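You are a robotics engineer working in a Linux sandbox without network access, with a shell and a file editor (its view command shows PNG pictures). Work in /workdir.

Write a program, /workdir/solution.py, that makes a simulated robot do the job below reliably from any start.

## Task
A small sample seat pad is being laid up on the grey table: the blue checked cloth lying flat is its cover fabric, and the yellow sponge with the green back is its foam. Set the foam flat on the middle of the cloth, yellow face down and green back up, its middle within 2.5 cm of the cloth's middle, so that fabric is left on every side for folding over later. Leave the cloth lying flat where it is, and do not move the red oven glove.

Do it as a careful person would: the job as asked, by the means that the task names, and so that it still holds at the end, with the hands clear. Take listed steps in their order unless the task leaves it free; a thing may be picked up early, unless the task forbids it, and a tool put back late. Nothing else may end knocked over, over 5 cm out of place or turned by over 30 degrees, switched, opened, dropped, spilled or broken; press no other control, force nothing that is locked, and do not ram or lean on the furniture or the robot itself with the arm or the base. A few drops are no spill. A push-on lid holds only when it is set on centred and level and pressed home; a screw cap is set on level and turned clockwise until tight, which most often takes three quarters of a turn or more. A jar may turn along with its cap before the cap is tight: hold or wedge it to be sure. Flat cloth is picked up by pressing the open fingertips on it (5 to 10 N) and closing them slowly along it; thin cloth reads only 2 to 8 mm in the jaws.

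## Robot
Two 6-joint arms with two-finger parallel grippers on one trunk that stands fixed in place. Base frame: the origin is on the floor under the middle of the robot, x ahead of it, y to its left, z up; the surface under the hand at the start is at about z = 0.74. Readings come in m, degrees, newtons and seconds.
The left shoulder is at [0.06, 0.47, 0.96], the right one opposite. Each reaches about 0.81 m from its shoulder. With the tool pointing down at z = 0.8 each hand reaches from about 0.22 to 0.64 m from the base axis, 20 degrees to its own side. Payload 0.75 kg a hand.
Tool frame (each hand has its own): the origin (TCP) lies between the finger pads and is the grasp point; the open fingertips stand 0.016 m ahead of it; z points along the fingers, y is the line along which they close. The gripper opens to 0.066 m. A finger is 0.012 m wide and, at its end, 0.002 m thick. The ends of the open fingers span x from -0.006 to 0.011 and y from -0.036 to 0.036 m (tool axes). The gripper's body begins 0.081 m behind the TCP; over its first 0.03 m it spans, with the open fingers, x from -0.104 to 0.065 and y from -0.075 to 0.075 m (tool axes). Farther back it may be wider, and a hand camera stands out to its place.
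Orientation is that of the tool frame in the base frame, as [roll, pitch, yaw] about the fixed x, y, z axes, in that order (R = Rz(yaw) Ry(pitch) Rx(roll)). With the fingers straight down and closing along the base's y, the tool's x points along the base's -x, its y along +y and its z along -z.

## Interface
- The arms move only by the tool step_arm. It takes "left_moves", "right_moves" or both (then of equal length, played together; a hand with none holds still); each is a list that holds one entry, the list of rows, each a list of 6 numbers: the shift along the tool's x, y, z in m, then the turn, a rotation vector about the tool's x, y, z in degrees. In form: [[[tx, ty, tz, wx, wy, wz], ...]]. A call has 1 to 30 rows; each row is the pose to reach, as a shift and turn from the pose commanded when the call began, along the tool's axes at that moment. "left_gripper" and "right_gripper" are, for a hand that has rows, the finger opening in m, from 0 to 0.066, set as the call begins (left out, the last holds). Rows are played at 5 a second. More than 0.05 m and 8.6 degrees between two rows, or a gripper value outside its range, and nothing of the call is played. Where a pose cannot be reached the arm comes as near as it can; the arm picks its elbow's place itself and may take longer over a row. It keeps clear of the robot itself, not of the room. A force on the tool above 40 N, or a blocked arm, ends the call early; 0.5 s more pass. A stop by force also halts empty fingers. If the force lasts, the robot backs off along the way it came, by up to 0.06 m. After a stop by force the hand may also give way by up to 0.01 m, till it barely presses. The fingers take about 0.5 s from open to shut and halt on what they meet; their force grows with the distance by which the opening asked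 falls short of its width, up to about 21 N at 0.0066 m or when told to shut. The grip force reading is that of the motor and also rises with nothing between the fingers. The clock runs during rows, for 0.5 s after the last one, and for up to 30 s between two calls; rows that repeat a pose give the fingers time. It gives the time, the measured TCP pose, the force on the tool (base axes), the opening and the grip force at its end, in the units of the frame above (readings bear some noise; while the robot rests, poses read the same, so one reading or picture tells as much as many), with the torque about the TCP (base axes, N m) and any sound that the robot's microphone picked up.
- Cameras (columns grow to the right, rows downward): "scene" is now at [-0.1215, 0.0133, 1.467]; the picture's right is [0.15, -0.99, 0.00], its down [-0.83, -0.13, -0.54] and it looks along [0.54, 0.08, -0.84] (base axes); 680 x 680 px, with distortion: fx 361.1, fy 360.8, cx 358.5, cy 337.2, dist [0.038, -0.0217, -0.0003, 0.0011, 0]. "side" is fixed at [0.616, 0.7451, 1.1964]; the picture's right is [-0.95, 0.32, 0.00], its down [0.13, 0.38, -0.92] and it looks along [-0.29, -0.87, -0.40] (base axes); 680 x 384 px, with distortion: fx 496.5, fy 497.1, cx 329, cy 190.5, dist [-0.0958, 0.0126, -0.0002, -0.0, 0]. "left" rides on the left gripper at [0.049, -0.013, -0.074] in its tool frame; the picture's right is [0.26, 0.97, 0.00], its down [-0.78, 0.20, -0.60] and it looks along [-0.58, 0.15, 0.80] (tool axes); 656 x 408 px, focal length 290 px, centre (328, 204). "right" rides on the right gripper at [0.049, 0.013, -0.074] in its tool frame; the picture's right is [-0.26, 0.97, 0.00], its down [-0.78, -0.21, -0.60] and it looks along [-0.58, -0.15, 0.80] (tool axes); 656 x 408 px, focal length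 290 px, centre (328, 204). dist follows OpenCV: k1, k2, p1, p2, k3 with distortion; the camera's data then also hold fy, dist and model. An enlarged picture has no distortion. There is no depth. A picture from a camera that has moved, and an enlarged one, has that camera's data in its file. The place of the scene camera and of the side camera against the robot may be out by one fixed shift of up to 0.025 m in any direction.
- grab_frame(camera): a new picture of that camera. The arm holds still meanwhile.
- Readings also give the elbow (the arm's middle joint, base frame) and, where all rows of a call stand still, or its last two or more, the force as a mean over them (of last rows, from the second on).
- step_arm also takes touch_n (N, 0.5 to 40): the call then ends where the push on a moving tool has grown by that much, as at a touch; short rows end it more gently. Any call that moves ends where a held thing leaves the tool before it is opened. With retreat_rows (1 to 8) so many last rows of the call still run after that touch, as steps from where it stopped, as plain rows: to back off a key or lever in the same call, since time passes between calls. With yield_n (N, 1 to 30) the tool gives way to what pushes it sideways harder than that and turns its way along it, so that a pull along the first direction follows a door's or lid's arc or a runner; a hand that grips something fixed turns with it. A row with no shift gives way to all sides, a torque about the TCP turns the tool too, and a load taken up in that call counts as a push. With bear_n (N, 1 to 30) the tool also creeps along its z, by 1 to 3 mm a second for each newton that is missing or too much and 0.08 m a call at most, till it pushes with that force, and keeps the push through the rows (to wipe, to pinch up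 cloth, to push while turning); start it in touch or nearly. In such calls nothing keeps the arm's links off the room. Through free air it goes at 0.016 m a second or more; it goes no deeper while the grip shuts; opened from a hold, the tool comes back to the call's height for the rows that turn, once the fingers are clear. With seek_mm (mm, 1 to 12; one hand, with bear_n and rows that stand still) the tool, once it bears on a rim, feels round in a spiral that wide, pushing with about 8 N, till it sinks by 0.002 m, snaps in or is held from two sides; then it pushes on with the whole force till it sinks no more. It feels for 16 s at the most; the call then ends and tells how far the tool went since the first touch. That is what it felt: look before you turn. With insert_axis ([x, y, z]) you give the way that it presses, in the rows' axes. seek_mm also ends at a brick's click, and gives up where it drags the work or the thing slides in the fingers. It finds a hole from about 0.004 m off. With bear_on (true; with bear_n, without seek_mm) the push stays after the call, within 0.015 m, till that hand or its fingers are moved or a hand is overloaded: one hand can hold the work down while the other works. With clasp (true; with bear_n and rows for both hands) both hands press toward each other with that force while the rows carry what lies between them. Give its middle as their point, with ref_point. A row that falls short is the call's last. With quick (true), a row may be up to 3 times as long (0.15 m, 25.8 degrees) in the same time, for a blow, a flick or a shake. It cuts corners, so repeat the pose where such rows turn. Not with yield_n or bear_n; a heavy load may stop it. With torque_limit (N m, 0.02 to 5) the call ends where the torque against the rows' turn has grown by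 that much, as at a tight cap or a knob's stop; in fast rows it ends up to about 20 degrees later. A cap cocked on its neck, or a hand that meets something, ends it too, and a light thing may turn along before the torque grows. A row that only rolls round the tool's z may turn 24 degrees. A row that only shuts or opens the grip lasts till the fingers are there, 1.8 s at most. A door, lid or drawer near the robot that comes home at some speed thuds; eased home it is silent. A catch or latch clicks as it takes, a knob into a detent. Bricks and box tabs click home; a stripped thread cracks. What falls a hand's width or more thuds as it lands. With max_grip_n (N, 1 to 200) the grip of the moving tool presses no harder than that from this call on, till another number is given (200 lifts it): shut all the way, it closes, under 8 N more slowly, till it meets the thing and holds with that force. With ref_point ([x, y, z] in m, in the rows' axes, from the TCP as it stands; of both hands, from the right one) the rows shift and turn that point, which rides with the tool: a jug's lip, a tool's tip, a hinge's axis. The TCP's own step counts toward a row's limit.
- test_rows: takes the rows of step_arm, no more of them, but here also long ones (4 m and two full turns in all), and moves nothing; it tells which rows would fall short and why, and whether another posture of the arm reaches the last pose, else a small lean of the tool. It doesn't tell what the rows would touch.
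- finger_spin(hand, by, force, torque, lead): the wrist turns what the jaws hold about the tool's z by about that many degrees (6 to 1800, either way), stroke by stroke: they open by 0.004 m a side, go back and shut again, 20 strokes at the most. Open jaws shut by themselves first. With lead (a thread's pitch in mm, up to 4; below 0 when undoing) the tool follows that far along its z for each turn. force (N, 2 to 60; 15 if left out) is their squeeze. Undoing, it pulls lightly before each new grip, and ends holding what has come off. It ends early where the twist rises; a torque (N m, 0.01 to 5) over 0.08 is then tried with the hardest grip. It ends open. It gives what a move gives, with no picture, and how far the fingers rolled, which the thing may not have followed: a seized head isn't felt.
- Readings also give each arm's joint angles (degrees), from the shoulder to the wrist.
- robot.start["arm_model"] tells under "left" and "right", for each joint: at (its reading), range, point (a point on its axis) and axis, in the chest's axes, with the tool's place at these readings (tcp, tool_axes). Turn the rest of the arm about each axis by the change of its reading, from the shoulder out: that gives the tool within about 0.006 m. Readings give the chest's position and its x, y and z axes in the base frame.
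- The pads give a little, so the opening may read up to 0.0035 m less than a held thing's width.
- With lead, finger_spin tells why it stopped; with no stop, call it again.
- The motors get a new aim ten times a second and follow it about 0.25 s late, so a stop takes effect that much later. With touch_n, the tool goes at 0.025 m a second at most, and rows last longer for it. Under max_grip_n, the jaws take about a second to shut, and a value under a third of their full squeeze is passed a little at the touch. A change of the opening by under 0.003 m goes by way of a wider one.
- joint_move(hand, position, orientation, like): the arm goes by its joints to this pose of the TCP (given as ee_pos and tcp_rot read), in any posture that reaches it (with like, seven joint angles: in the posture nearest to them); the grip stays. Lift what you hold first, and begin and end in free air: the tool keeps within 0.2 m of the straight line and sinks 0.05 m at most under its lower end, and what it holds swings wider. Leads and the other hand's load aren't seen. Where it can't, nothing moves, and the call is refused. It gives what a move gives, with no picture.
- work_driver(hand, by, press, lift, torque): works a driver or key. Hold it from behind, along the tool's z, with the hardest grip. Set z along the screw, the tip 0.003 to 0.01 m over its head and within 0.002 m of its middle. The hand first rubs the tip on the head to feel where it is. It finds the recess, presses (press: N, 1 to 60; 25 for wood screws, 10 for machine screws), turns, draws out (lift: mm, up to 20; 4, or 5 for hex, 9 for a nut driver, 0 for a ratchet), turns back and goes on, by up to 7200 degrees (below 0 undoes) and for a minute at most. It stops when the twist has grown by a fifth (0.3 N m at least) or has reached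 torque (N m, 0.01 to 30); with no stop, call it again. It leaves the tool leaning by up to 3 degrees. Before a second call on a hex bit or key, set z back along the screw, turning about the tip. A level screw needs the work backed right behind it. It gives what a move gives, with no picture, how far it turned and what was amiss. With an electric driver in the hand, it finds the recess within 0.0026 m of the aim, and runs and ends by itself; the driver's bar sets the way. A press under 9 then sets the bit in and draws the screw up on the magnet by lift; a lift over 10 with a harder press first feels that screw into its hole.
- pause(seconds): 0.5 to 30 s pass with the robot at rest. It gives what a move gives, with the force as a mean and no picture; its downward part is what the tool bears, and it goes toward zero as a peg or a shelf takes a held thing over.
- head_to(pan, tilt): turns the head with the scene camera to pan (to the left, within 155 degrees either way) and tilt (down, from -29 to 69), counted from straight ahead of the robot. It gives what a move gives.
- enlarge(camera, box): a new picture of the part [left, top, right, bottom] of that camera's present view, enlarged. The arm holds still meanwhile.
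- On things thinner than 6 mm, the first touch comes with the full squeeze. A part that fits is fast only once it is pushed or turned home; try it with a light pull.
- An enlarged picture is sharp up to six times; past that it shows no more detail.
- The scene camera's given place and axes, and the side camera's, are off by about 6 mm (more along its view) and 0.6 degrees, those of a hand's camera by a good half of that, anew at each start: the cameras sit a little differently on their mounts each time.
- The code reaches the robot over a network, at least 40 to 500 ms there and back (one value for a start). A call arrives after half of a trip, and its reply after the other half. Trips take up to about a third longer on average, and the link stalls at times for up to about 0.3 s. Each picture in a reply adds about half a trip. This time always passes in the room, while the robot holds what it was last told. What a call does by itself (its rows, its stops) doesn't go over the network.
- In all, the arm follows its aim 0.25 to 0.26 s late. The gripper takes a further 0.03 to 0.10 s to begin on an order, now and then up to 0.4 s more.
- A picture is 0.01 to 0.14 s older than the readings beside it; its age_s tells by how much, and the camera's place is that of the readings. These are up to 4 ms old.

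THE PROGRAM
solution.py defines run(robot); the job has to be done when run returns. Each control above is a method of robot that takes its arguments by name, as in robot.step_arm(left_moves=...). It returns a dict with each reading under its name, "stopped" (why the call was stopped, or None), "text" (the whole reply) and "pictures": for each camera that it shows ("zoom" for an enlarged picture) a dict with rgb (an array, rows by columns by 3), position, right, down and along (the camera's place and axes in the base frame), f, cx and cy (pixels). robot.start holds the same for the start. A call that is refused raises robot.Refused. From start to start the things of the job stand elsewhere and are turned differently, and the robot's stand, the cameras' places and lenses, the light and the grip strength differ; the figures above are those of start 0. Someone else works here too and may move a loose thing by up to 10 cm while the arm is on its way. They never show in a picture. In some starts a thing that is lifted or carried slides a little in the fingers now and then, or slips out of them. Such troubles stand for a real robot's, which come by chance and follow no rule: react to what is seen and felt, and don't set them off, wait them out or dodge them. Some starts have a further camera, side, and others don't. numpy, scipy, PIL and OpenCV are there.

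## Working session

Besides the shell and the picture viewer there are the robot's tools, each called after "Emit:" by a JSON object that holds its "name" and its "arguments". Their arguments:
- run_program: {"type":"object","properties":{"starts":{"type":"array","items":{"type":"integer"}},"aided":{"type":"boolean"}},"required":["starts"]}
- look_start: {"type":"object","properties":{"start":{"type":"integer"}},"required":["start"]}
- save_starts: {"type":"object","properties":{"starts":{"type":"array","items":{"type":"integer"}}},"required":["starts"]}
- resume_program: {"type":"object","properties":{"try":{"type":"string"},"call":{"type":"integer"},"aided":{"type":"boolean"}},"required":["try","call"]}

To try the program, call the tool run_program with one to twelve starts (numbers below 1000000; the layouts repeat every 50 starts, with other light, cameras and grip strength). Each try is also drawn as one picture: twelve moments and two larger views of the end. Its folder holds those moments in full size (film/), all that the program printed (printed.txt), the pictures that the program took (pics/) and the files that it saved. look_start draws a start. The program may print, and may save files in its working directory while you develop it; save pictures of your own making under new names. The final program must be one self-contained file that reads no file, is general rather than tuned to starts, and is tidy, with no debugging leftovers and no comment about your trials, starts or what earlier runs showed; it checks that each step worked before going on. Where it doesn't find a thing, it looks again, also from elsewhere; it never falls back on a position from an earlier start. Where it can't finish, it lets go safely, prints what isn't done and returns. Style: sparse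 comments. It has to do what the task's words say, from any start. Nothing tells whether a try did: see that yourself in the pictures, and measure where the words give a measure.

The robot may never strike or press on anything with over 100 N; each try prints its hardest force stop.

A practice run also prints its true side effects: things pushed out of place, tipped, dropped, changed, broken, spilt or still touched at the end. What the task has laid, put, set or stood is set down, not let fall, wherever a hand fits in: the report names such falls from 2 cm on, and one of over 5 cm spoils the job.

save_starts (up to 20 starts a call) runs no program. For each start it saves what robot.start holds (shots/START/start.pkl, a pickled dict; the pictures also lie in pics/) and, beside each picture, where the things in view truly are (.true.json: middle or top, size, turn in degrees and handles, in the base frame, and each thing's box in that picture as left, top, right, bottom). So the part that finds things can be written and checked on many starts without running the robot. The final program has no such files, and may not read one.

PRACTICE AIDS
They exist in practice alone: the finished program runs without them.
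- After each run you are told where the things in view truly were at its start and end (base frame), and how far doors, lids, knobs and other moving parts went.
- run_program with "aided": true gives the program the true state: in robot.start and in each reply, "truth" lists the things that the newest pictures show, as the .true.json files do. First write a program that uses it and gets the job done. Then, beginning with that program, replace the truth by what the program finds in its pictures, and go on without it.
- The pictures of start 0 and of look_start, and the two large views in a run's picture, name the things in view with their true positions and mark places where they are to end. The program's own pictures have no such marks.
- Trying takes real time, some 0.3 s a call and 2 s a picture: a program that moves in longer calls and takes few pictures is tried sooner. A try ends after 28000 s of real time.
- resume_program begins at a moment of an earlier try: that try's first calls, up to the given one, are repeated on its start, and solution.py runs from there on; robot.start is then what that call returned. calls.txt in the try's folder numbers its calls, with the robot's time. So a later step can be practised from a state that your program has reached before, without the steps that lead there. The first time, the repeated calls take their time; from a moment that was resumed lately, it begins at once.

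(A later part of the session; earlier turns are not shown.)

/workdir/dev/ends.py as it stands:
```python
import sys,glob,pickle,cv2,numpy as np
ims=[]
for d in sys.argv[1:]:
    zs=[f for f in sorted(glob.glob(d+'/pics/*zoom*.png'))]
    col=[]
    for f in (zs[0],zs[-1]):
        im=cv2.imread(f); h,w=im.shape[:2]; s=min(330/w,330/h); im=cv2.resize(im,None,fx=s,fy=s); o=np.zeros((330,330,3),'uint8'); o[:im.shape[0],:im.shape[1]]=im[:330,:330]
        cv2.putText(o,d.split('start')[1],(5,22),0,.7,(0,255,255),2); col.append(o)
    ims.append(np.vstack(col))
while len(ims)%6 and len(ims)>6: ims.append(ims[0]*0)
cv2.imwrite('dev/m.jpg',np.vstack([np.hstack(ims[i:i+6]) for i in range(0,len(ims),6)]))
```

```bash
cd /workdir && python3 dev/ends.py runs/060_start* && cp dev/m.jpg dev/m060.jpg && python3 dev/ends.py runs/056_start902 runs/057_start910 runs/058_start925 runs/058_start928 runs/060_start946 runs/059_start932 && cp dev/m.jpg dev/mslide.jpg; cat solution.py | tail -c +28900
```

```text
   if plan:
            return plan
        if scene.surely_on_table(spot) and abs(cloth.distance(spot)) > 0.075:
            plan = cheapest([first for first in carries(scene, [giver], foam, spot)
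                             if scene.glove_gap(first.goal.points()) > 0.03
                             and carries(scene, [taker], first.goal, middle, most_strain=0.3)], foam)
    raise Unfinished("no hand can bring the foam to the cloth's middle")


def plan_route(scene, plan):
    """The places that the foam is to pass, round the glove if there is room, and how near to the glove it comes."""
    foam, goal = scene.foam, plan.goal

    def between(a, b, done):
        return replace(a, xy=a.xy + done * (b.xy - a.xy), yaw=a.yaw + done * (b.yaw - a.yaw))

    def gap(route):
        return min(between(a, b, done).distance(scene.glove).min(initial=GLOVE_BERTH)
                   for a, b in zip([foam] + route, route) for done in np.linspace(0, 1, 20))

    routes = [[between(foam, goal, 0.5), goal] if np.linalg.norm(goal.xy - foam.xy) > LONGEST_LEG else [goal]]
    for aside, turned in product((0.03, -0.03, 0.06, -0.06, 0.09, -0.09), (0.5, 0)):
        xy = (foam.xy + goal.xy) / 2 + aside * unit(bearing(goal.xy - foam.xy) + 90)
        halfway = replace(between(foam, goal, turned), xy=xy)
        if scene.surely_on_table(xy) and plan.grip.strain(halfway, scene) < 1:
            routes.append([halfway, goal])
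    route = max(routes, key=gap)
    return route, gap(route)


def plan_draw(scene, arms):
    """The shortest way to slide the foam clear of the cloth, by a corner that the cloth leaves free."""
    cloth, foam = scene.cloth, scene.foam
    plans = []
    for way in cloth.yaw + np.arange(-90, 91, 45):
        pull = next(d for d in np.arange(0.03, 1, 0.005) if cloth.distance(foam.points() + d * unit(way)).min() > 0.03)
        goal = replace(foam, xy=foam.xy + pull * unit(way))
        if pull > FARTHEST_DRAW or scene.glove_gap(np.linspace(foam.xy, goal.xy, 10)[3:]) < 0.05:
            continue
        for grip in grips(arms):
            room = cloth.distance(grip.fingertips(foam)).min() + 0.0003 * grip.tilt
            strain = max(grip.strain(foam, scene, back=0.04), grip.strain(goal, scene))
            if room > 0 and strain < 1 and grip.misses(foam) < 2:
                plans.append(Plan(100 * pull + 0.1 * grip.tilt - 1000 * min(room, 0.01) + 4 * strain, grip, goal))
    return cheapest(plans, foam)


def plan_drag(arms, spot, shift):
    """The arm, facing and tilt that draw the fingertips most easily from the spot along the shift."""
    options = []
    for arm, facing, tilt in product(arms, bearing(shift) + np.array([0, -20, 20, 180]), (0, 10, 20, 30, -15)):
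        poses = [tool_pose(xy, TABLE_Z + up, facing, tilt, TIP)
                 for xy, up in ((spot, 0.09), (spot, 0), (spot + shift, 0), (spot + shift, 0.09))]
        strain = max(arm.strain(*pose) for pose in poses)
        if strain < 1:
            cost = abs(tilt) + abs(wrap(facing - bearing(shift), 180)) / 2 + 30 * strain
            options.append((cost, poses, arm, facing, tilt))
    for _, poses, arm, facing, tilt in sorted(options, key=lambda option: option[0]):
        if arm.can_follow(poses):
            return arm, facing, tilt
    raise Unfinished("the cloth's edge is out of reach")


class Job:
    def __init__(self, robot):
        self.robot = robot
        self.readings = dict(robot.start)
        self.arms = [Arm(robot, self.readings, name) for name in ("left", "right")]
        self.cloth_home = None

    def park(self):
        for arm in self.arms:
            arm.rise(CLEAR_Z)
        for _ in range(2):
            away = [arm for arm in self.arms if np.linalg.norm(arm.position - arm.parked[0]) > 0.04]
            if not away:
                return
            moves = {arm.name: arm.rows(*arm.parked, 0.2) for arm in away}
            count = max(map(len, moves.values()))
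            self.readings.update(self.robot.step_arm(
                **{f"{name}_moves": [rows + rows[-1:] * (count - len(rows))] for name, rows in moves.items()},
                **{f"{name}_gripper": OPEN for name in moves}))

    def overview(self):
        return View(self.robot.grab_frame(camera="scene")["pictures"]["scene"])

    def close_up(self, overview, *things):
        points = np.vstack([thing.points(0.02) for thing in things if thing])
        pixels = overview.pixels(at_height(points, TABLE_Z + 0.01))
        box = np.clip([pixels.min(0) - 15, pixels.max(0) + 15], 0, overview.rgb.shape[1::-1])
        return View(self.robot.enlarge(camera="scene", box=box.astype(int).ravel().tolist())["pictures"]["zoom"])

    def survey(self):
        """Look at the table with the hands out of the way, turning the head until cloth and foam are seen."""
        self.park()
        scene = None
        for pan in (None, 35, -35, 0):
            if pan is not None:
                self.readings.update(self.robot.head_to(pan=pan, tilt=55))
            view = self.overview()
            cloth = find_cloth(view)
            if cloth is None or not view.takes_in(at_height(cloth.points(0.02), cloth.top)):
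                continue
            glove = GRID[view.map(view.red, TABLE_Z + 0.02)][::5]
            view = self.close_up(view, cloth, search_foam(view))
            cloth = find_cloth(view) or cloth
            scene = Scene(cloth, *find_foam(view), glove, self.cloth_home or cloth)
            if scene.foam_on_cloth:
                scene.foam = fit_foam(view, scene.foam_at(scene.foam.xy, scene.foam.yaw))[0] or scene.foam
            if scene.foam:
                return scene
        if scene is None:
            raise Unfinished("the cloth was not found")
        for arm in self.arms:
            if scene.foam is None:
                scene.foam, scene.bare = find_foam(arm.look())
        return scene

    def approach(self, grip, foam, stations):
        """Close in by the hand camera through stations (back, up).

        Returns the foam as that arm sees it, or None if it has moved off.
        """
        arm = grip.arm
        for index, station in enumerate(stations):
            if not arm.move(*grip.pose(foam, *station), speed=0.08 if index else 0.2):
                return None
            seen = arm.see_foam(foam)
            off = np.linalg.norm(seen.xy - foam.xy) if seen else np.inf
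            if off > (0.015 if index else 0.055):
                return None
            foam = seen
            if off > 0.02:
                arm.move(*grip.pose(foam, *station))
        return foam

    def pick(self, grip, foam, stations):
        arm = grip.arm
        seen = self.approach(grip, foam, stations)
        if seen:
            if arm.move(*grip.pose(seen), speed=0.05, within=0.005) and arm.sees_foam_in_jaws():
                arm.set_fingers(SQUEEZE)
                if arm.holds_foam():
                    return seen
                arm.set_fingers(OPEN)
            arm.move(*grip.pose(seen, *stations[-1]), speed=0.08)
        arm.missed.append(grip.facing(foam))
        return None

    def carry(self, scene):
        if scene.bare < 0.7:
            raise Unfinished("the foam does not lie with its green back up")
        plan = plan_carry(scene, self.arms)
        grip, arm = plan.grip, plan.grip.arm
        foam = self.pick(grip, scene.foam, [(0.0007 * grip.tilt, 0.1), (0.004, 0.04)])
        if foam is None:
            return
        route, glove_gap = plan_route(scene, plan)
        route = [place.moved_like(scene.foam, foam, scene.scale) for place in route]
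        goal = route[-1]
        # The foam goes higher over the glove, or over cloth that has been stirred.
        high = min(foam.top, goal.top) + LIFT + max(0.03 * (glove_gap < 0.005), 0.02 * (self.cloth_home is not None))
        if not (grip.convey(foam, route, high) and arm.bring(*grip.pose(goal), 0.04)):
            arm.missed.append(grip.facing(foam))
        arm.let_go(grip.pose(goal)[0][2])

    def draw_out(self, scene, plan):
        """Slide the foam from under the cloth, watching that the cloth stays behind."""
        grip, arm = plan.grip, plan.grip.arm
        foam = self.pick(grip, scene.foam, [(0.05, 0.09), (0.04, 0.03), (0.03, 0.002)])
        if foam is None:
            return
        pull = plan.goal.xy - scene.foam.xy
        overview, views = self.overview(), []
        for distance in (0.008, 0.022, np.linalg.norm(pull)):
            if len(views) == 2 and pattern_match(*views, scene.foam) < 0.4:
                arm.bring(*grip.pose(foam), 0.04)
                raise Unfinished("the foam is caught in the cloth")
            if not arm.bring(*grip.pose(replace(foam, xy=foam.xy + distance * unit(bearing(pull))), up=0.002), 0.04):
                break
            views.append(self.close_up(overview, scene.cloth))
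        arm.let_go(grip.pose(foam)[0][2])

    def slide_cloth(self, scene, shift, speed, hem=HEM, twist=0.0):
        """Drag the cloth flat along the table, the open fingertips pressing just inside its leading edge."""
        cloth, way = scene.cloth, bearing(shift)
        line = cloth.xy + np.arange(0, 0.25, CELL)[:, None] * unit(way)
        spot = line[cloth.distance(line) < -hem][-1]
        if scene.glove_gap(np.linspace(spot, spot + shift, 10)) < 0.05:
            raise Unfinished("the glove is in the cloth's way")
        arm, facing, tilt = plan_drag(self.arms, spot, shift)
        if not arm.move(*tool_pose(spot, TABLE_Z + 0.09, facing, tilt, TIP), speed=0.2):
            return
        seen = GRID[arm.look().cloth_map(cloth.top)] - spot
        ahead = seen[abs(seen @ unit(way + 90)) < OPEN / 2] @ unit(way)
        if abs(ahead.max(initial=-1) - hem) > 0.055:
            return
        spot = spot + (ahead.max() - hem) * unit(way)
        if arm.move(*tool_pose(spot, TABLE_Z + 0.016, facing, tilt, TIP), speed=0.08) and arm.press():
            slid = replace(cloth, xy=cloth.xy + shift, yaw=cloth.yaw + twist)
            arm.drag(slid.world(cloth.local(spot)) - spot, twist, speed)

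    def free_foam(self, scene):
        """Draw the foam out if enough of it shows, else slide the cloth aside so that more does."""
        cloth, foam = scene.cloth, scene.foam
        self.cloth_home = scene.home
        plan = scene.bare > 0.25 and plan_draw(scene, self.arms)
        if plan:
            self.draw_out(scene, plan)
            return
        if foam:
            across = cloth.local(foam.points())[:, 1]
            distance = max(cloth.half[1] + 0.055 - abs(across).max(), 0.03)
        else:
            across, distance = cloth.local(scene.glove)[:, 1], 0.09
        shift = -np.copysign(distance, across.sum()) * unit(cloth.yaw + 90)
        if np.linalg.norm(cloth.xy + shift - scene.home.xy) > FARTHEST_SLIDE:
            raise Unfinished("the foam did not come out from under the cloth" if foam else "the foam was not found")
        # A brisk pull leaves the light foam behind.
        self.slide_cloth(scene, shift, speed=0.24)

    def slide_cloth_home(self, scene, hem=HEM):
        """Keep a little off the glove, so that the cloth does not pucker against it."""
        cloth, home = scene.cloth, scene.home
        places = [replace(home, xy=home.xy + off * unit(way), yaw=home.yaw + twist)
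                  for off, twist, way in product((0, LEEWAY / 2, LEEWAY), (0, 5, -5), range(0, 360, 20))]
        goal = max(places, key=lambda place: place.distance(scene.glove).min(initial=0.01))
        self.slide_cloth(scene, goal.xy - cloth.xy, 0.04, hem, np.clip(wrap(goal.yaw - cloth.yaw, 180), -15, 15))

    def work(self):
        scene = None
        for _ in range(14):
            before, scene = scene, self.survey()
            if scene.cloth_pushed(before):
                self.cloth_home = scene.home = before.home
            if scene.foam is None or not scene.foam_free:
                self.free_foam(scene)
            elif not scene.foam_placed:
                self.carry(scene)
            elif scene.cloth_displaced:
                self.slide_cloth_home(scene)
            elif (scene.cloth.half < 0.9 * CLOTH_HALF).any():
                raise Unfinished("the foam is on the cloth, but the cloth does not lie flat")
            else:
                return
        raise Unfinished("the foam and the cloth did not come to lie in their places")

    def give_up(self):
        for arm in self.arms:
            if arm.opening < OPEN - 0.005:
                arm.let_go(TABLE_Z + FOAM_THICK - GRIP_DEPTH + PAD[2])
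        self.park()
        if self.cloth_home is None:
            return
        for hem in (HEM, 2 * HEM, 2 * HEM):
            scene = self.survey()
            if not scene.cloth_displaced:
                return
            self.slide_cloth_home(scene, hem)
            self.park()


def run(robot):
    job = Job(robot)
    try:
        job.work()
        print("Done: the foam lies on the middle of the cloth.")
    except (Unfinished, robot.Refused) as reason:
        print(f"Not done: {reason}.")
        try:
            job.give_up()
        except (Unfinished, robot.Refused) as trouble:
            print(f"Not tidied up: {trouble}.")
```

View /workdir/dev/m060.jpg

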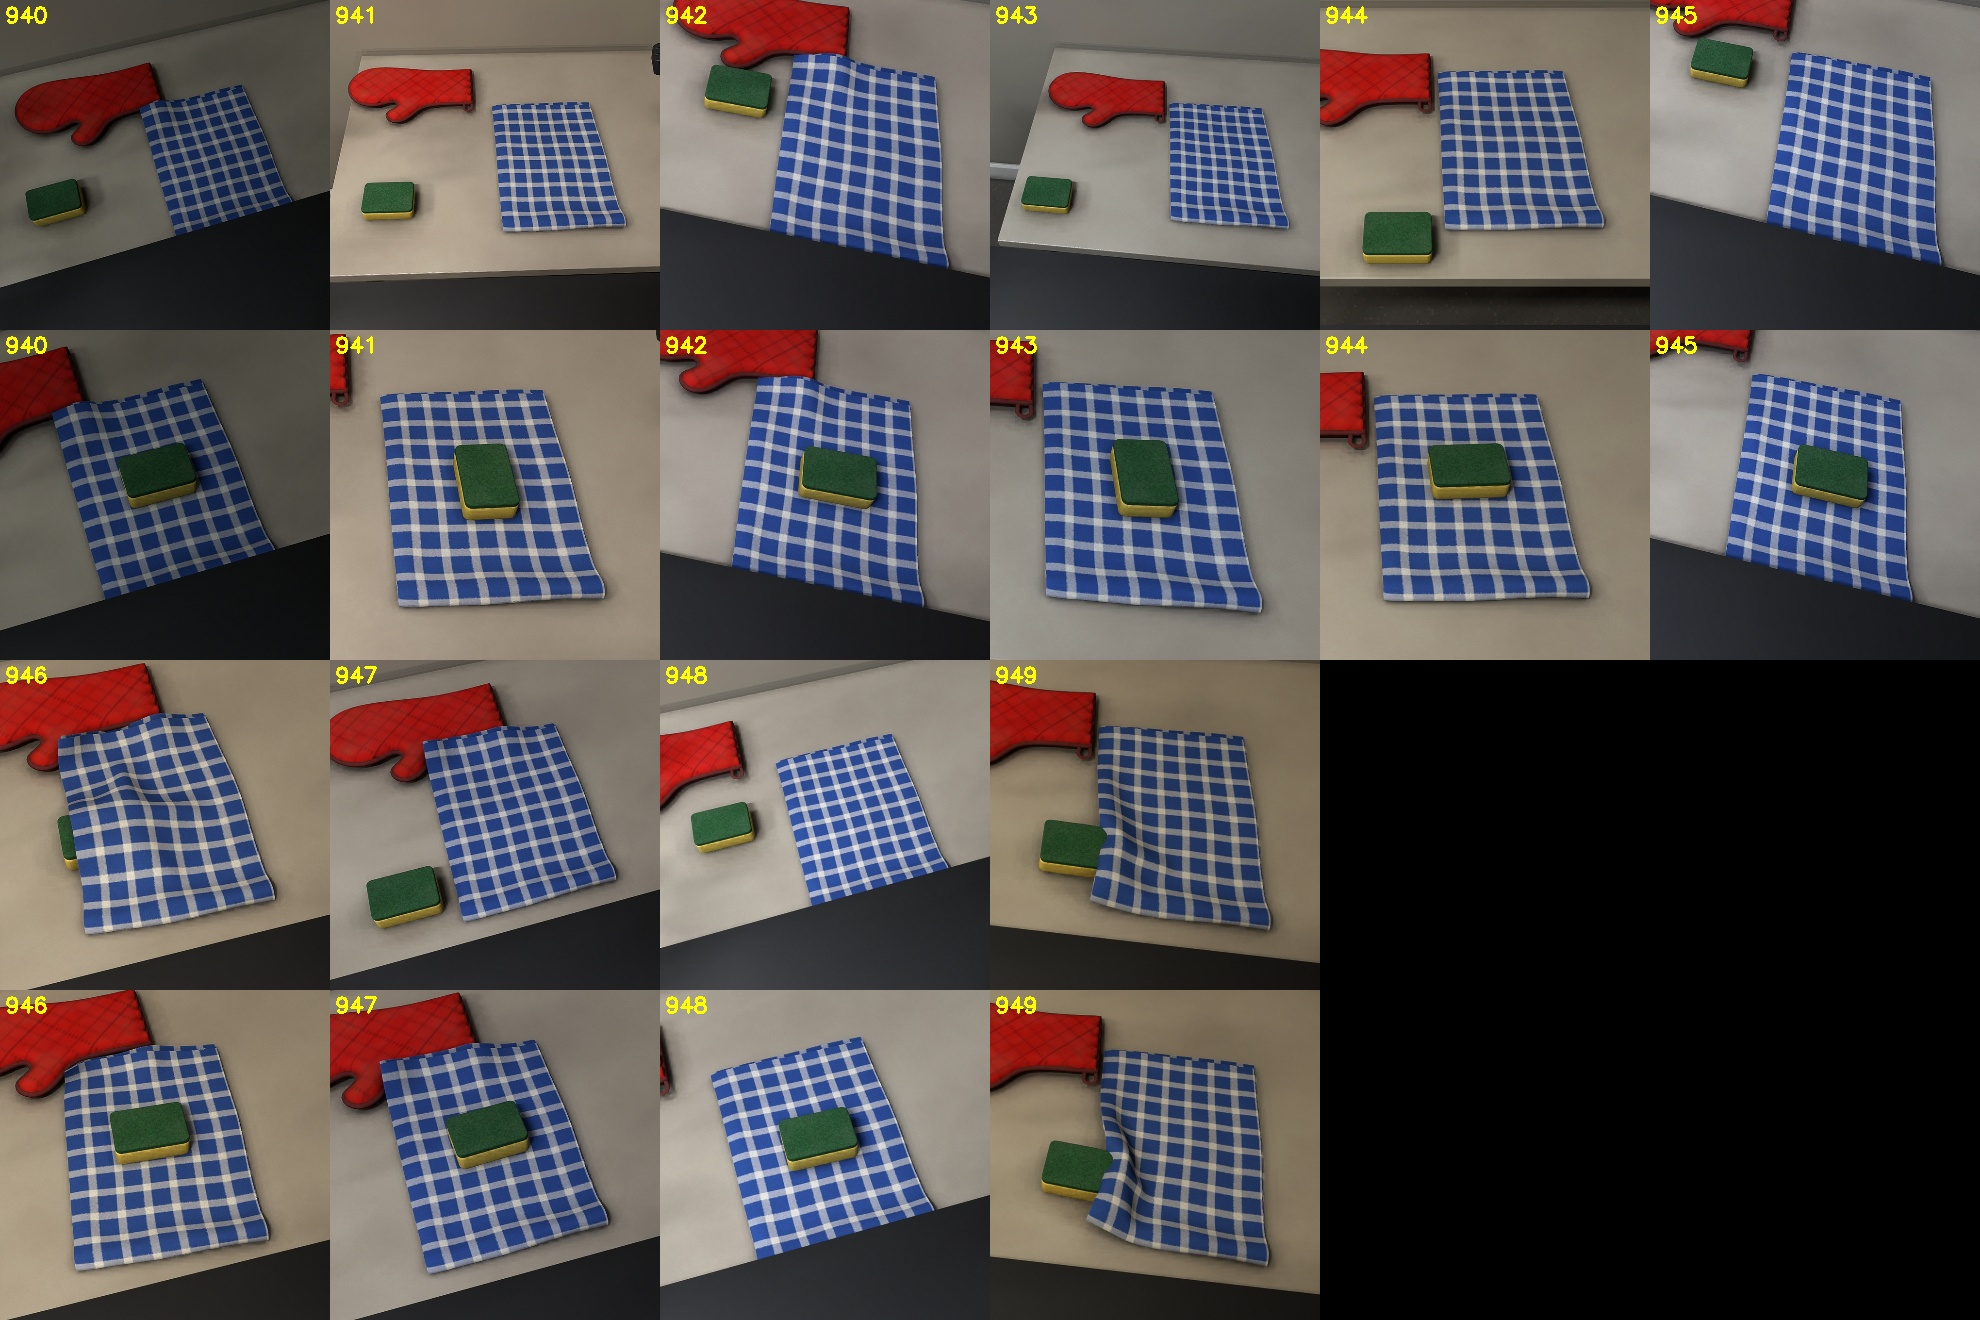

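View /workdir/dev/mslide.jpg

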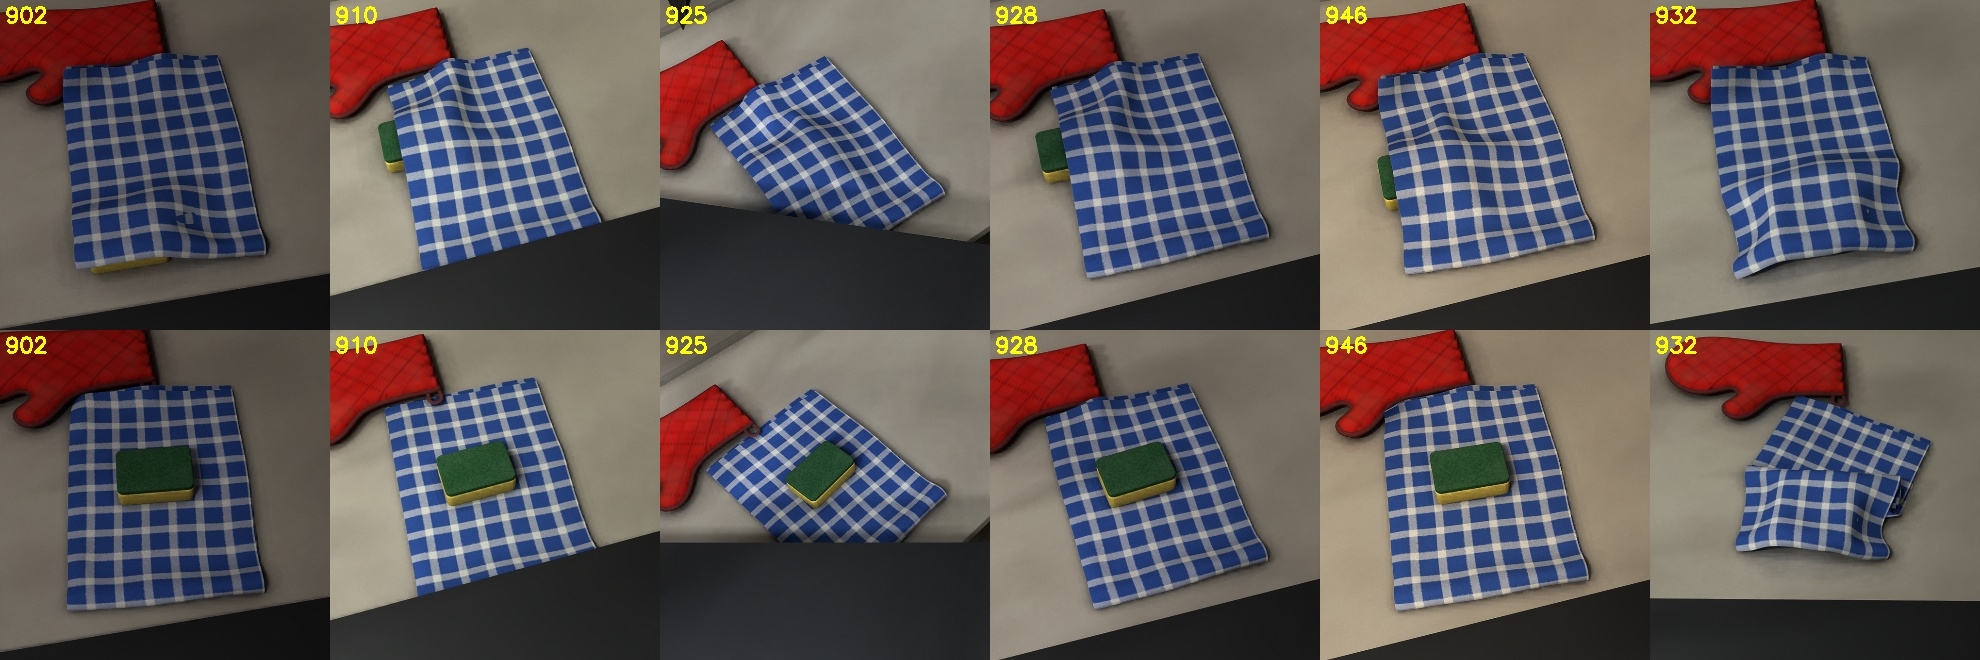

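```bash
cd /workdir && for k in 056 057 058 059; do python3 dev/ends.py runs/${k}_start*; python3 -c "
import cv2
im=cv2.imread('dev/m.jpg'); cv2.imwrite('dev/m$k.jpg',cv2.resize(im,None,fx=.7,fy=.7))"; done
for d in runs/05[6-9]_start* runs/060_start*; do echo "$d calls=$(wc -l < $d/calls.txt) $(tr '\n' ' ' < $d/printed.txt | cut -c1-140)"; done; ls runs/056_start906; head -50 runs/056_start906/calls.txt | cut -c1-200
```

```text
runs/056_start900 calls=25 Done: the foam lies on the middle of the cloth. 
runs/056_start901 calls=28 Done: the foam lies on the middle of the cloth. 
runs/056_start902 calls=80 Done: the foam lies on the middle of the cloth. 
runs/056_start903 calls=29 Done: the foam lies on the middle of the cloth. 
runs/056_start904 calls=35 Done: the foam lies on the middle of the cloth. 
runs/056_start905 calls=29 Done: the foam lies on the middle of the cloth. 
runs/056_start906 calls=82 Done: the foam lies on the middle of the cloth. 
runs/056_start907 calls=52 Done: the foam lies on the middle of the cloth. 
runs/056_start908 calls=31 Not done: the foam is caught in the cloth. 
runs/056_start909 calls=30 Done: the foam lies on the middle of the cloth. 
runs/057_start910 calls=126 Done: the foam lies on the middle of the cloth. 
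runs/057_start911 calls=28 Done: the foam lies on the middle of the cloth. 
runs/057_start912 calls=58 Done: the foam lies on the middle of the cloth. 
runs/057_start913 calls=27 Done: the foam lies on the middle of the cloth. 
runs/057_start914 calls=31 Not done: the foam is caught in the cloth. 
runs/057_start915 calls=29 Done: the foam lies on the middle of the cloth. 
runs/057_start916 calls=34 Not done: the foam is caught in the cloth. 
runs/057_start917 calls=30 Done: the foam lies on the middle of the cloth. 
runs/057_start918 calls=111 Not done: the foam was not found. 
runs/057_start919 calls=52 Done: the foam lies on the middle of the cloth. 
runs/058_start920 calls=29 Done: the foam lies on the middle of the cloth. 
runs/058_start921 calls=28 Done: the foam lies on the middle of the cloth. 
runs/058_start922 calls=29 Done: the foam lies on the middle of the cloth. 
runs/058_start923 calls=30 Done: the foam lies on the middle of the cloth. 
runs/058_start924 calls=31 Done: the foam lies on the middle of the cloth. 
runs/058_start925 calls=115 Done: the foam lies on the middle of the cloth. 
runs/058_start926 calls=35 Done: the foam lies on the middle of the cloth. 
runs/058_start927 calls=32 Done: the foam lies on the middle of the cloth. 
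runs/058_start928 calls=88 Done: the foam lies on the middle of the cloth. 
runs/058_start929 calls=28 Done: the foam lies on the middle of the cloth. 
runs/059_start930 calls=29 Done: the foam lies on the middle of the cloth. 
runs/059_start931 calls=28 Done: the foam lies on the middle of the cloth. 
runs/059_start932 calls=111 Not done: the foam was not found. 
runs/059_start933 calls=29 Done: the foam lies on the middle of the cloth. 
runs/059_start934 calls=29 Done: the foam lies on the middle of the cloth. 
runs/059_start935 calls=28 Done: the foam lies on the middle of the cloth. 
runs/059_start936 calls=30 Done: the foam lies on the middle of the cloth. 
runs/059_start937 calls=34 Done: the foam lies on the middle of the cloth. 
runs/059_start938 calls=51 Done: the foam lies on the middle of the cloth. 
runs/059_start939 calls=25 Done: the foam lies on the middle of the cloth. 
runs/060_start940 calls=29 Done: the foam lies on the middle of the cloth. 
runs/060_start941 calls=29 Done: the foam lies on the middle of the cloth. 
runs/060_start942 calls=27 Done: the foam lies on the middle of the cloth. 
runs/060_start943 calls=36 Done: the foam lies on the middle of the cloth. 
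runs/060_start944 calls=30 Done: the foam lies on the middle of the cloth. 
runs/060_start945 calls=29 Done: the foam lies on the middle of the cloth. 
runs/060_start946 calls=77 Done: the foam lies on the middle of the cloth. 
runs/060_start947 calls=26 Done: the foam lies on the middle of the cloth. 
runs/060_start948 calls=28 Done: the foam lies on the middle of the cloth. 
runs/060_start949 calls=32 Not done: the foam is caught in the cloth. 
calls.txt
film
film.png
pics
printed.txt
solution.py
1 3.0 s step_arm
2 3.2 s grab_frame
3 3.9 s enlarge
4 4.8 s test_rows
5 7.9 s step_arm
6 8.0 s grab_frame
7 9.4 s step_arm
8 11.1 s step_arm
9 11.2 s grab_frame
10 13.1 s step_arm
11 13.2 s grab_frame
12 15.3 s step_arm
13 15.5 s grab_frame
14 17.2 s step_arm
15 18.2 s step_arm
16 18.4 s grab_frame
17 18.6 s grab_frame
18 20.5 s step_arm
19 20.6 s grab_frame
20 20.9 s enlarge
21 22.3 s step_arm
22 22.4 s grab_frame
23 22.7 s enlarge
24 25.6 s step_arm
25 25.7 s grab_frame
26 25.9 s enlarge
27 27.9 s step_arm
28 29.4 s step_arm
29 30.7 s step_arm
30 33.7 s step_arm
31 33.9 s grab_frame
32 34.5 s enlarge
33 35.3 s test_rows
34 38.6 s step_arm
35 38.7 s grab_frame
36 40.8 s step_arm
37 40.9 s grab_frame
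38 42.9 s step_arm
39 43.0 s grab_frame
40 44.7 s step_arm
41 45.7 s step_arm
42 45.9 s grab_frame
43 48.6 s step_arm
44 50.1 s step_arm
45 50.2 s grab_frame
46 50.5 s grab_frame
47 54.2 s step_arm
48 54.4 s grab_frame
49 57.2 s step_arm
50 57.4 s grab_frame
```

View /workdir/dev/m056.jpg

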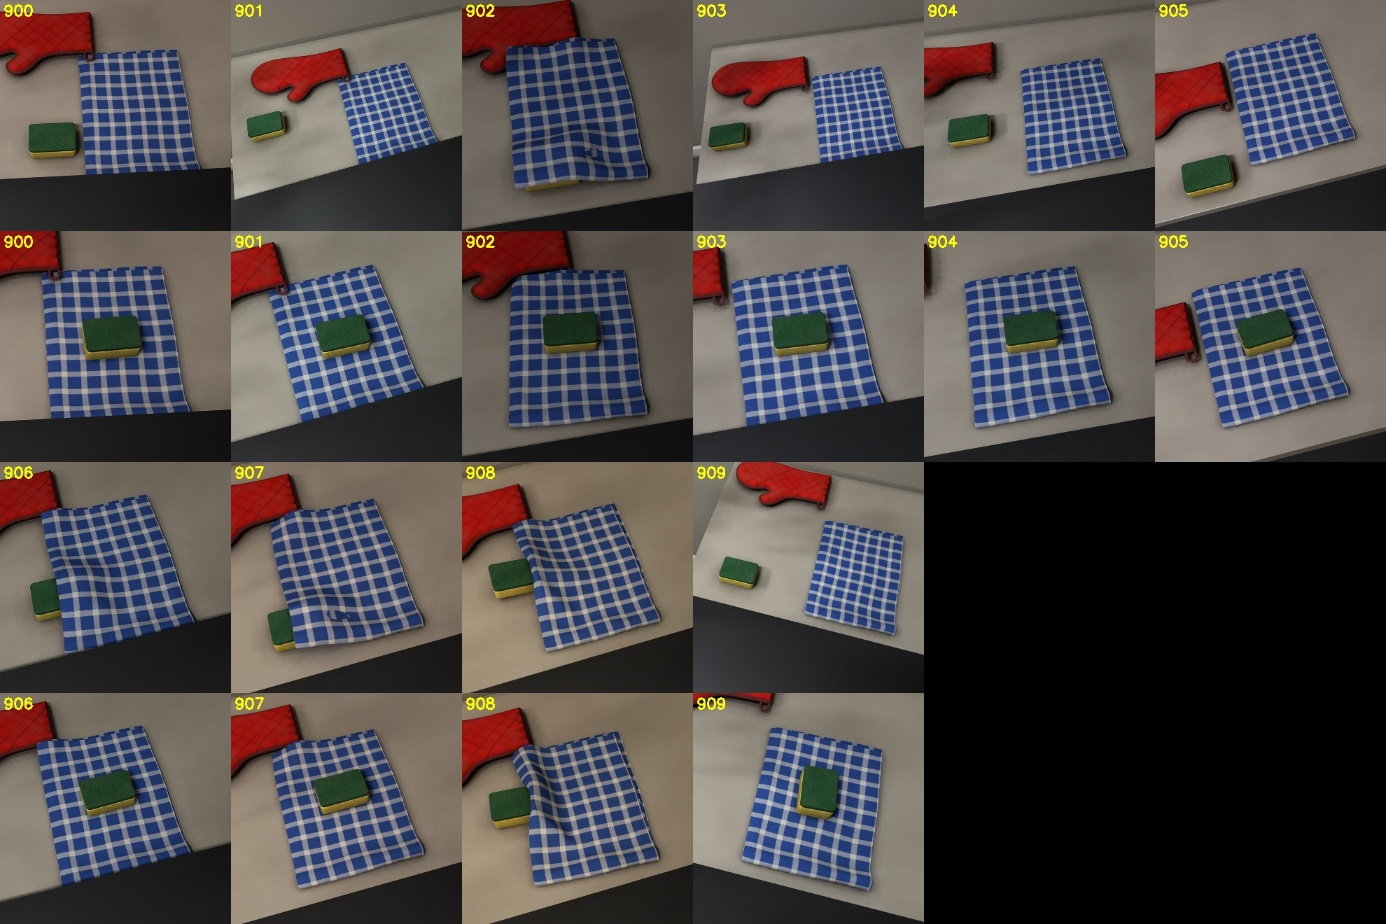

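View /workdir/dev/m057.jpg

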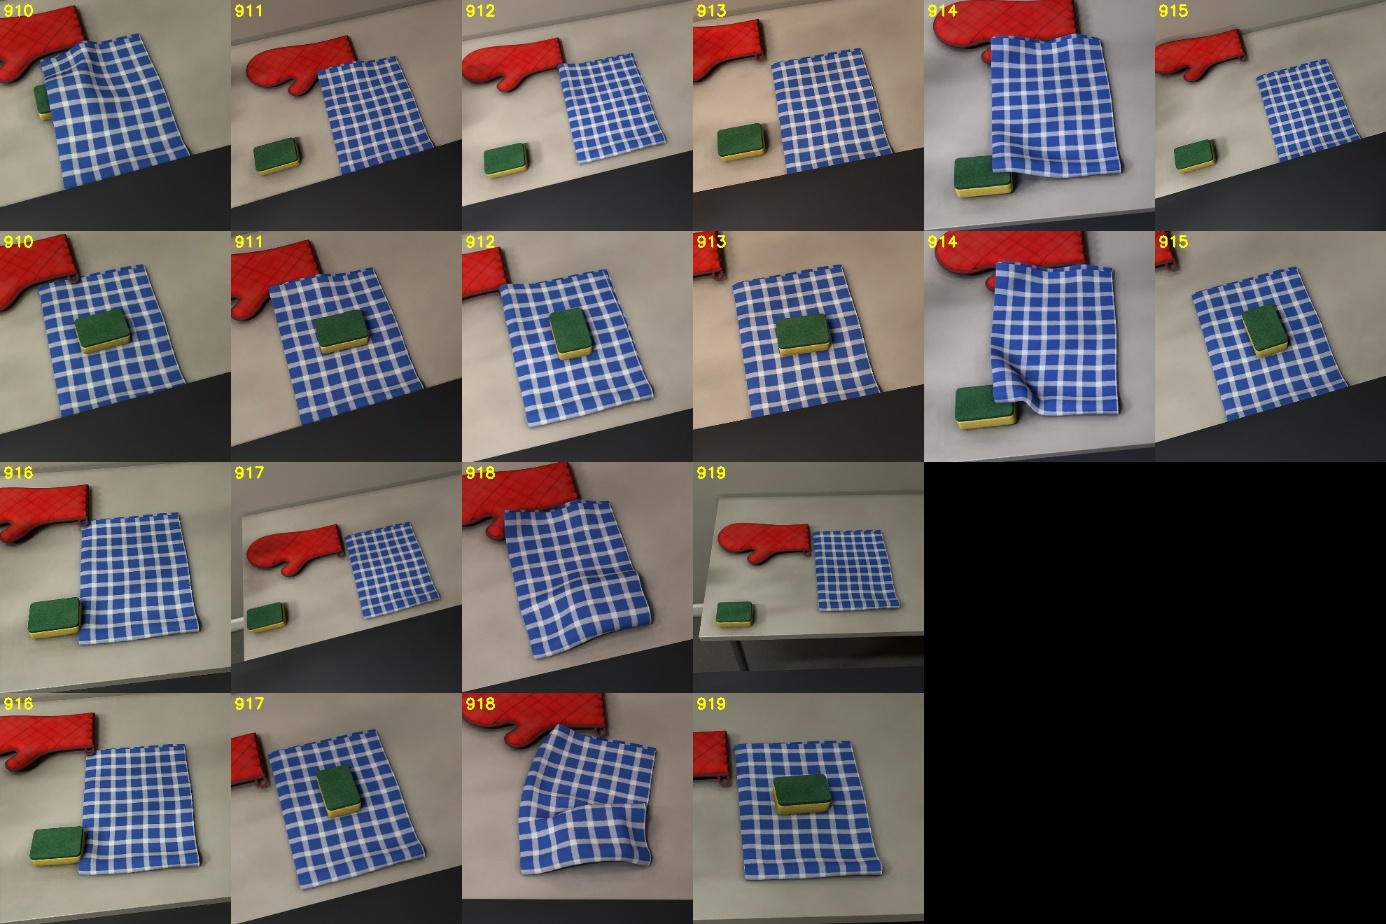

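View /workdir/dev/m058.jpg

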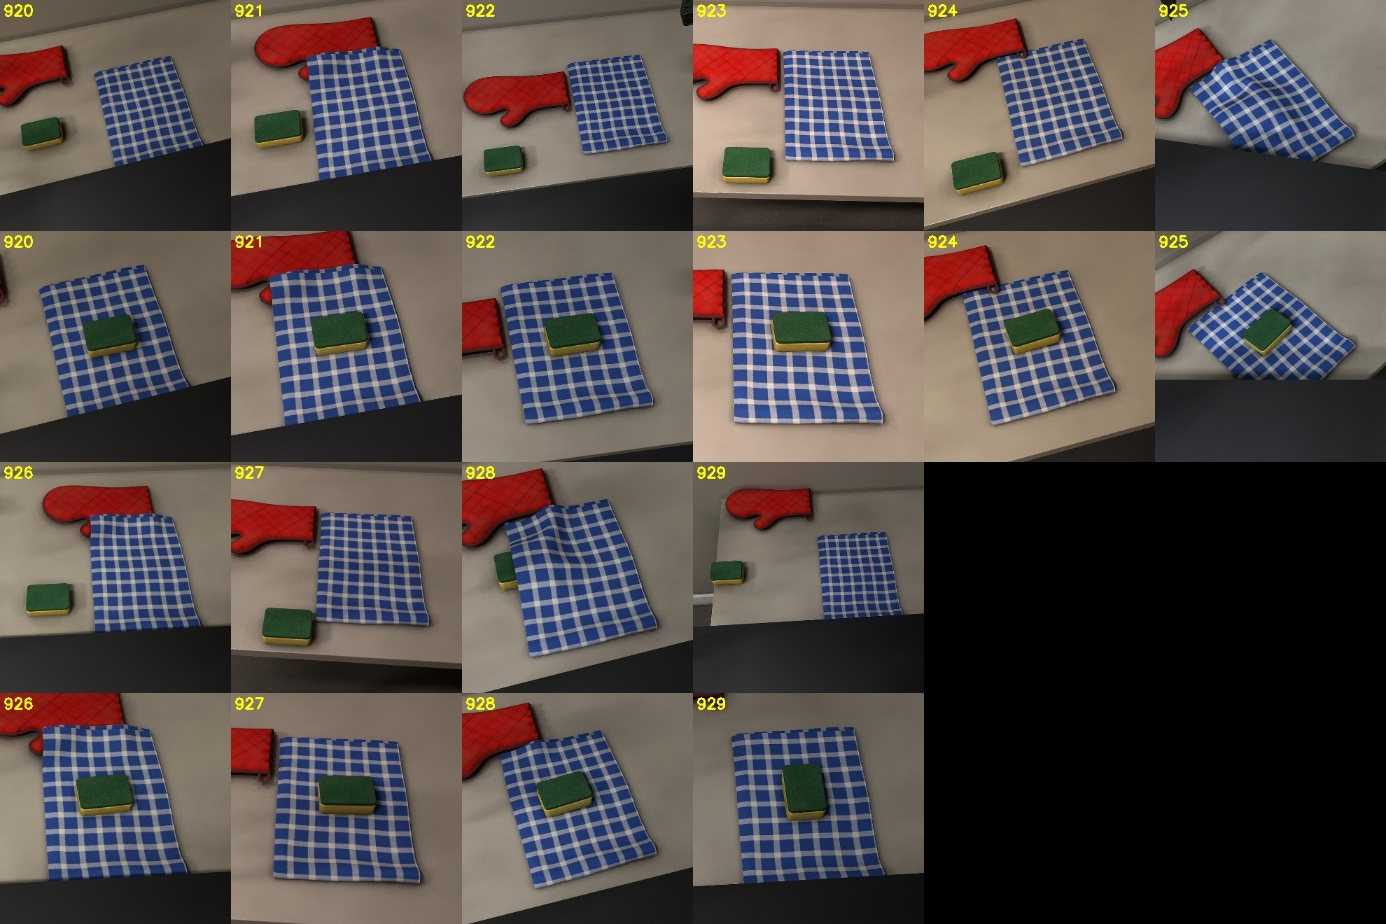

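View /workdir/dev/m059.jpg

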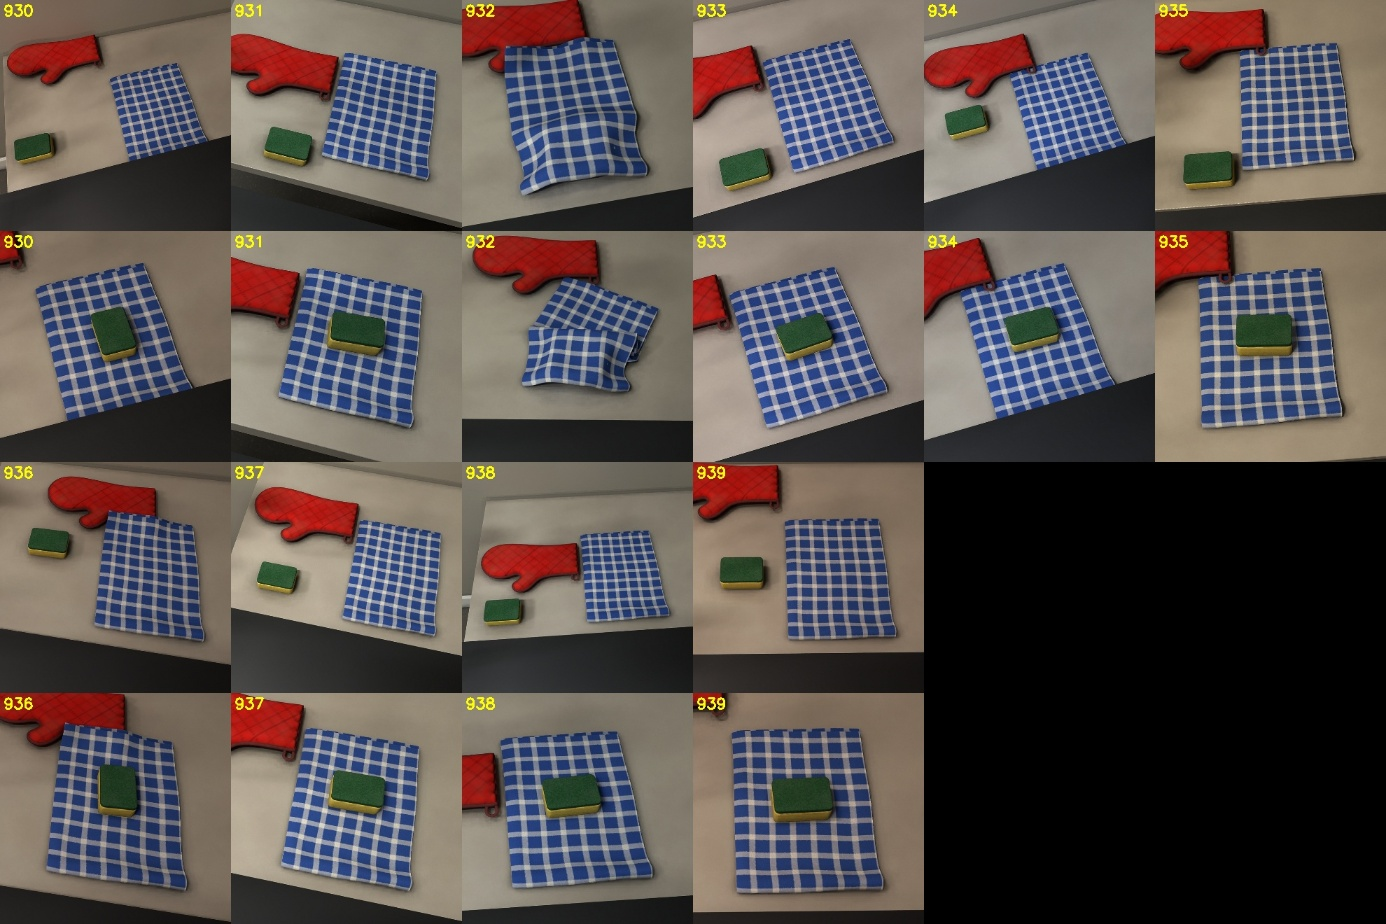

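```bash
cd /workdir && cat > dev/seq.py <<'E'
import sys,glob,cv2,numpy as np,os
rows=[]
for d in sys.argv[2:]:
    fs=[f for f in sorted(glob.glob(d+'/pics/*.png')) if 'scene' not in f and 'side' not in f]
    ims=[]
    for f in fs:
        if sys.argv[1]=='z' and 'zoom' not in f: continue
        im=cv2.imread(f); h,w=im.shape[:2]; s=min(200/w,170/h); im=cv2.resize(im,None,fx=s,fy=s,interpolation=cv2.INTER_AREA); o=np.zeros((170,200,3),'uint8'); o[:im.shape[0],:im.shape[1]]=im[:170,:200]
        cv2.putText(o,d[-3:]+' '+os.path.basename(f)[:6],(3,14),0,.45,(0,255,255),1); ims.append(o)
    while len(ims)%10: ims.append(ims[0]*0)
    rows+=[np.hstack(ims[i:i+10]) for i in range(0,len(ims),10)]
cv2.imwrite('dev/seq.jpg',np.vstack(rows))
E
python3 dev/seq.py z runs/056_start906 runs/057_start910 runs/057_start912 runs/057_start919 runs/058_start925 runs/059_start938 runs/060_start943; ls runs/056_start906/pics | wc -l
```

```text
82
```

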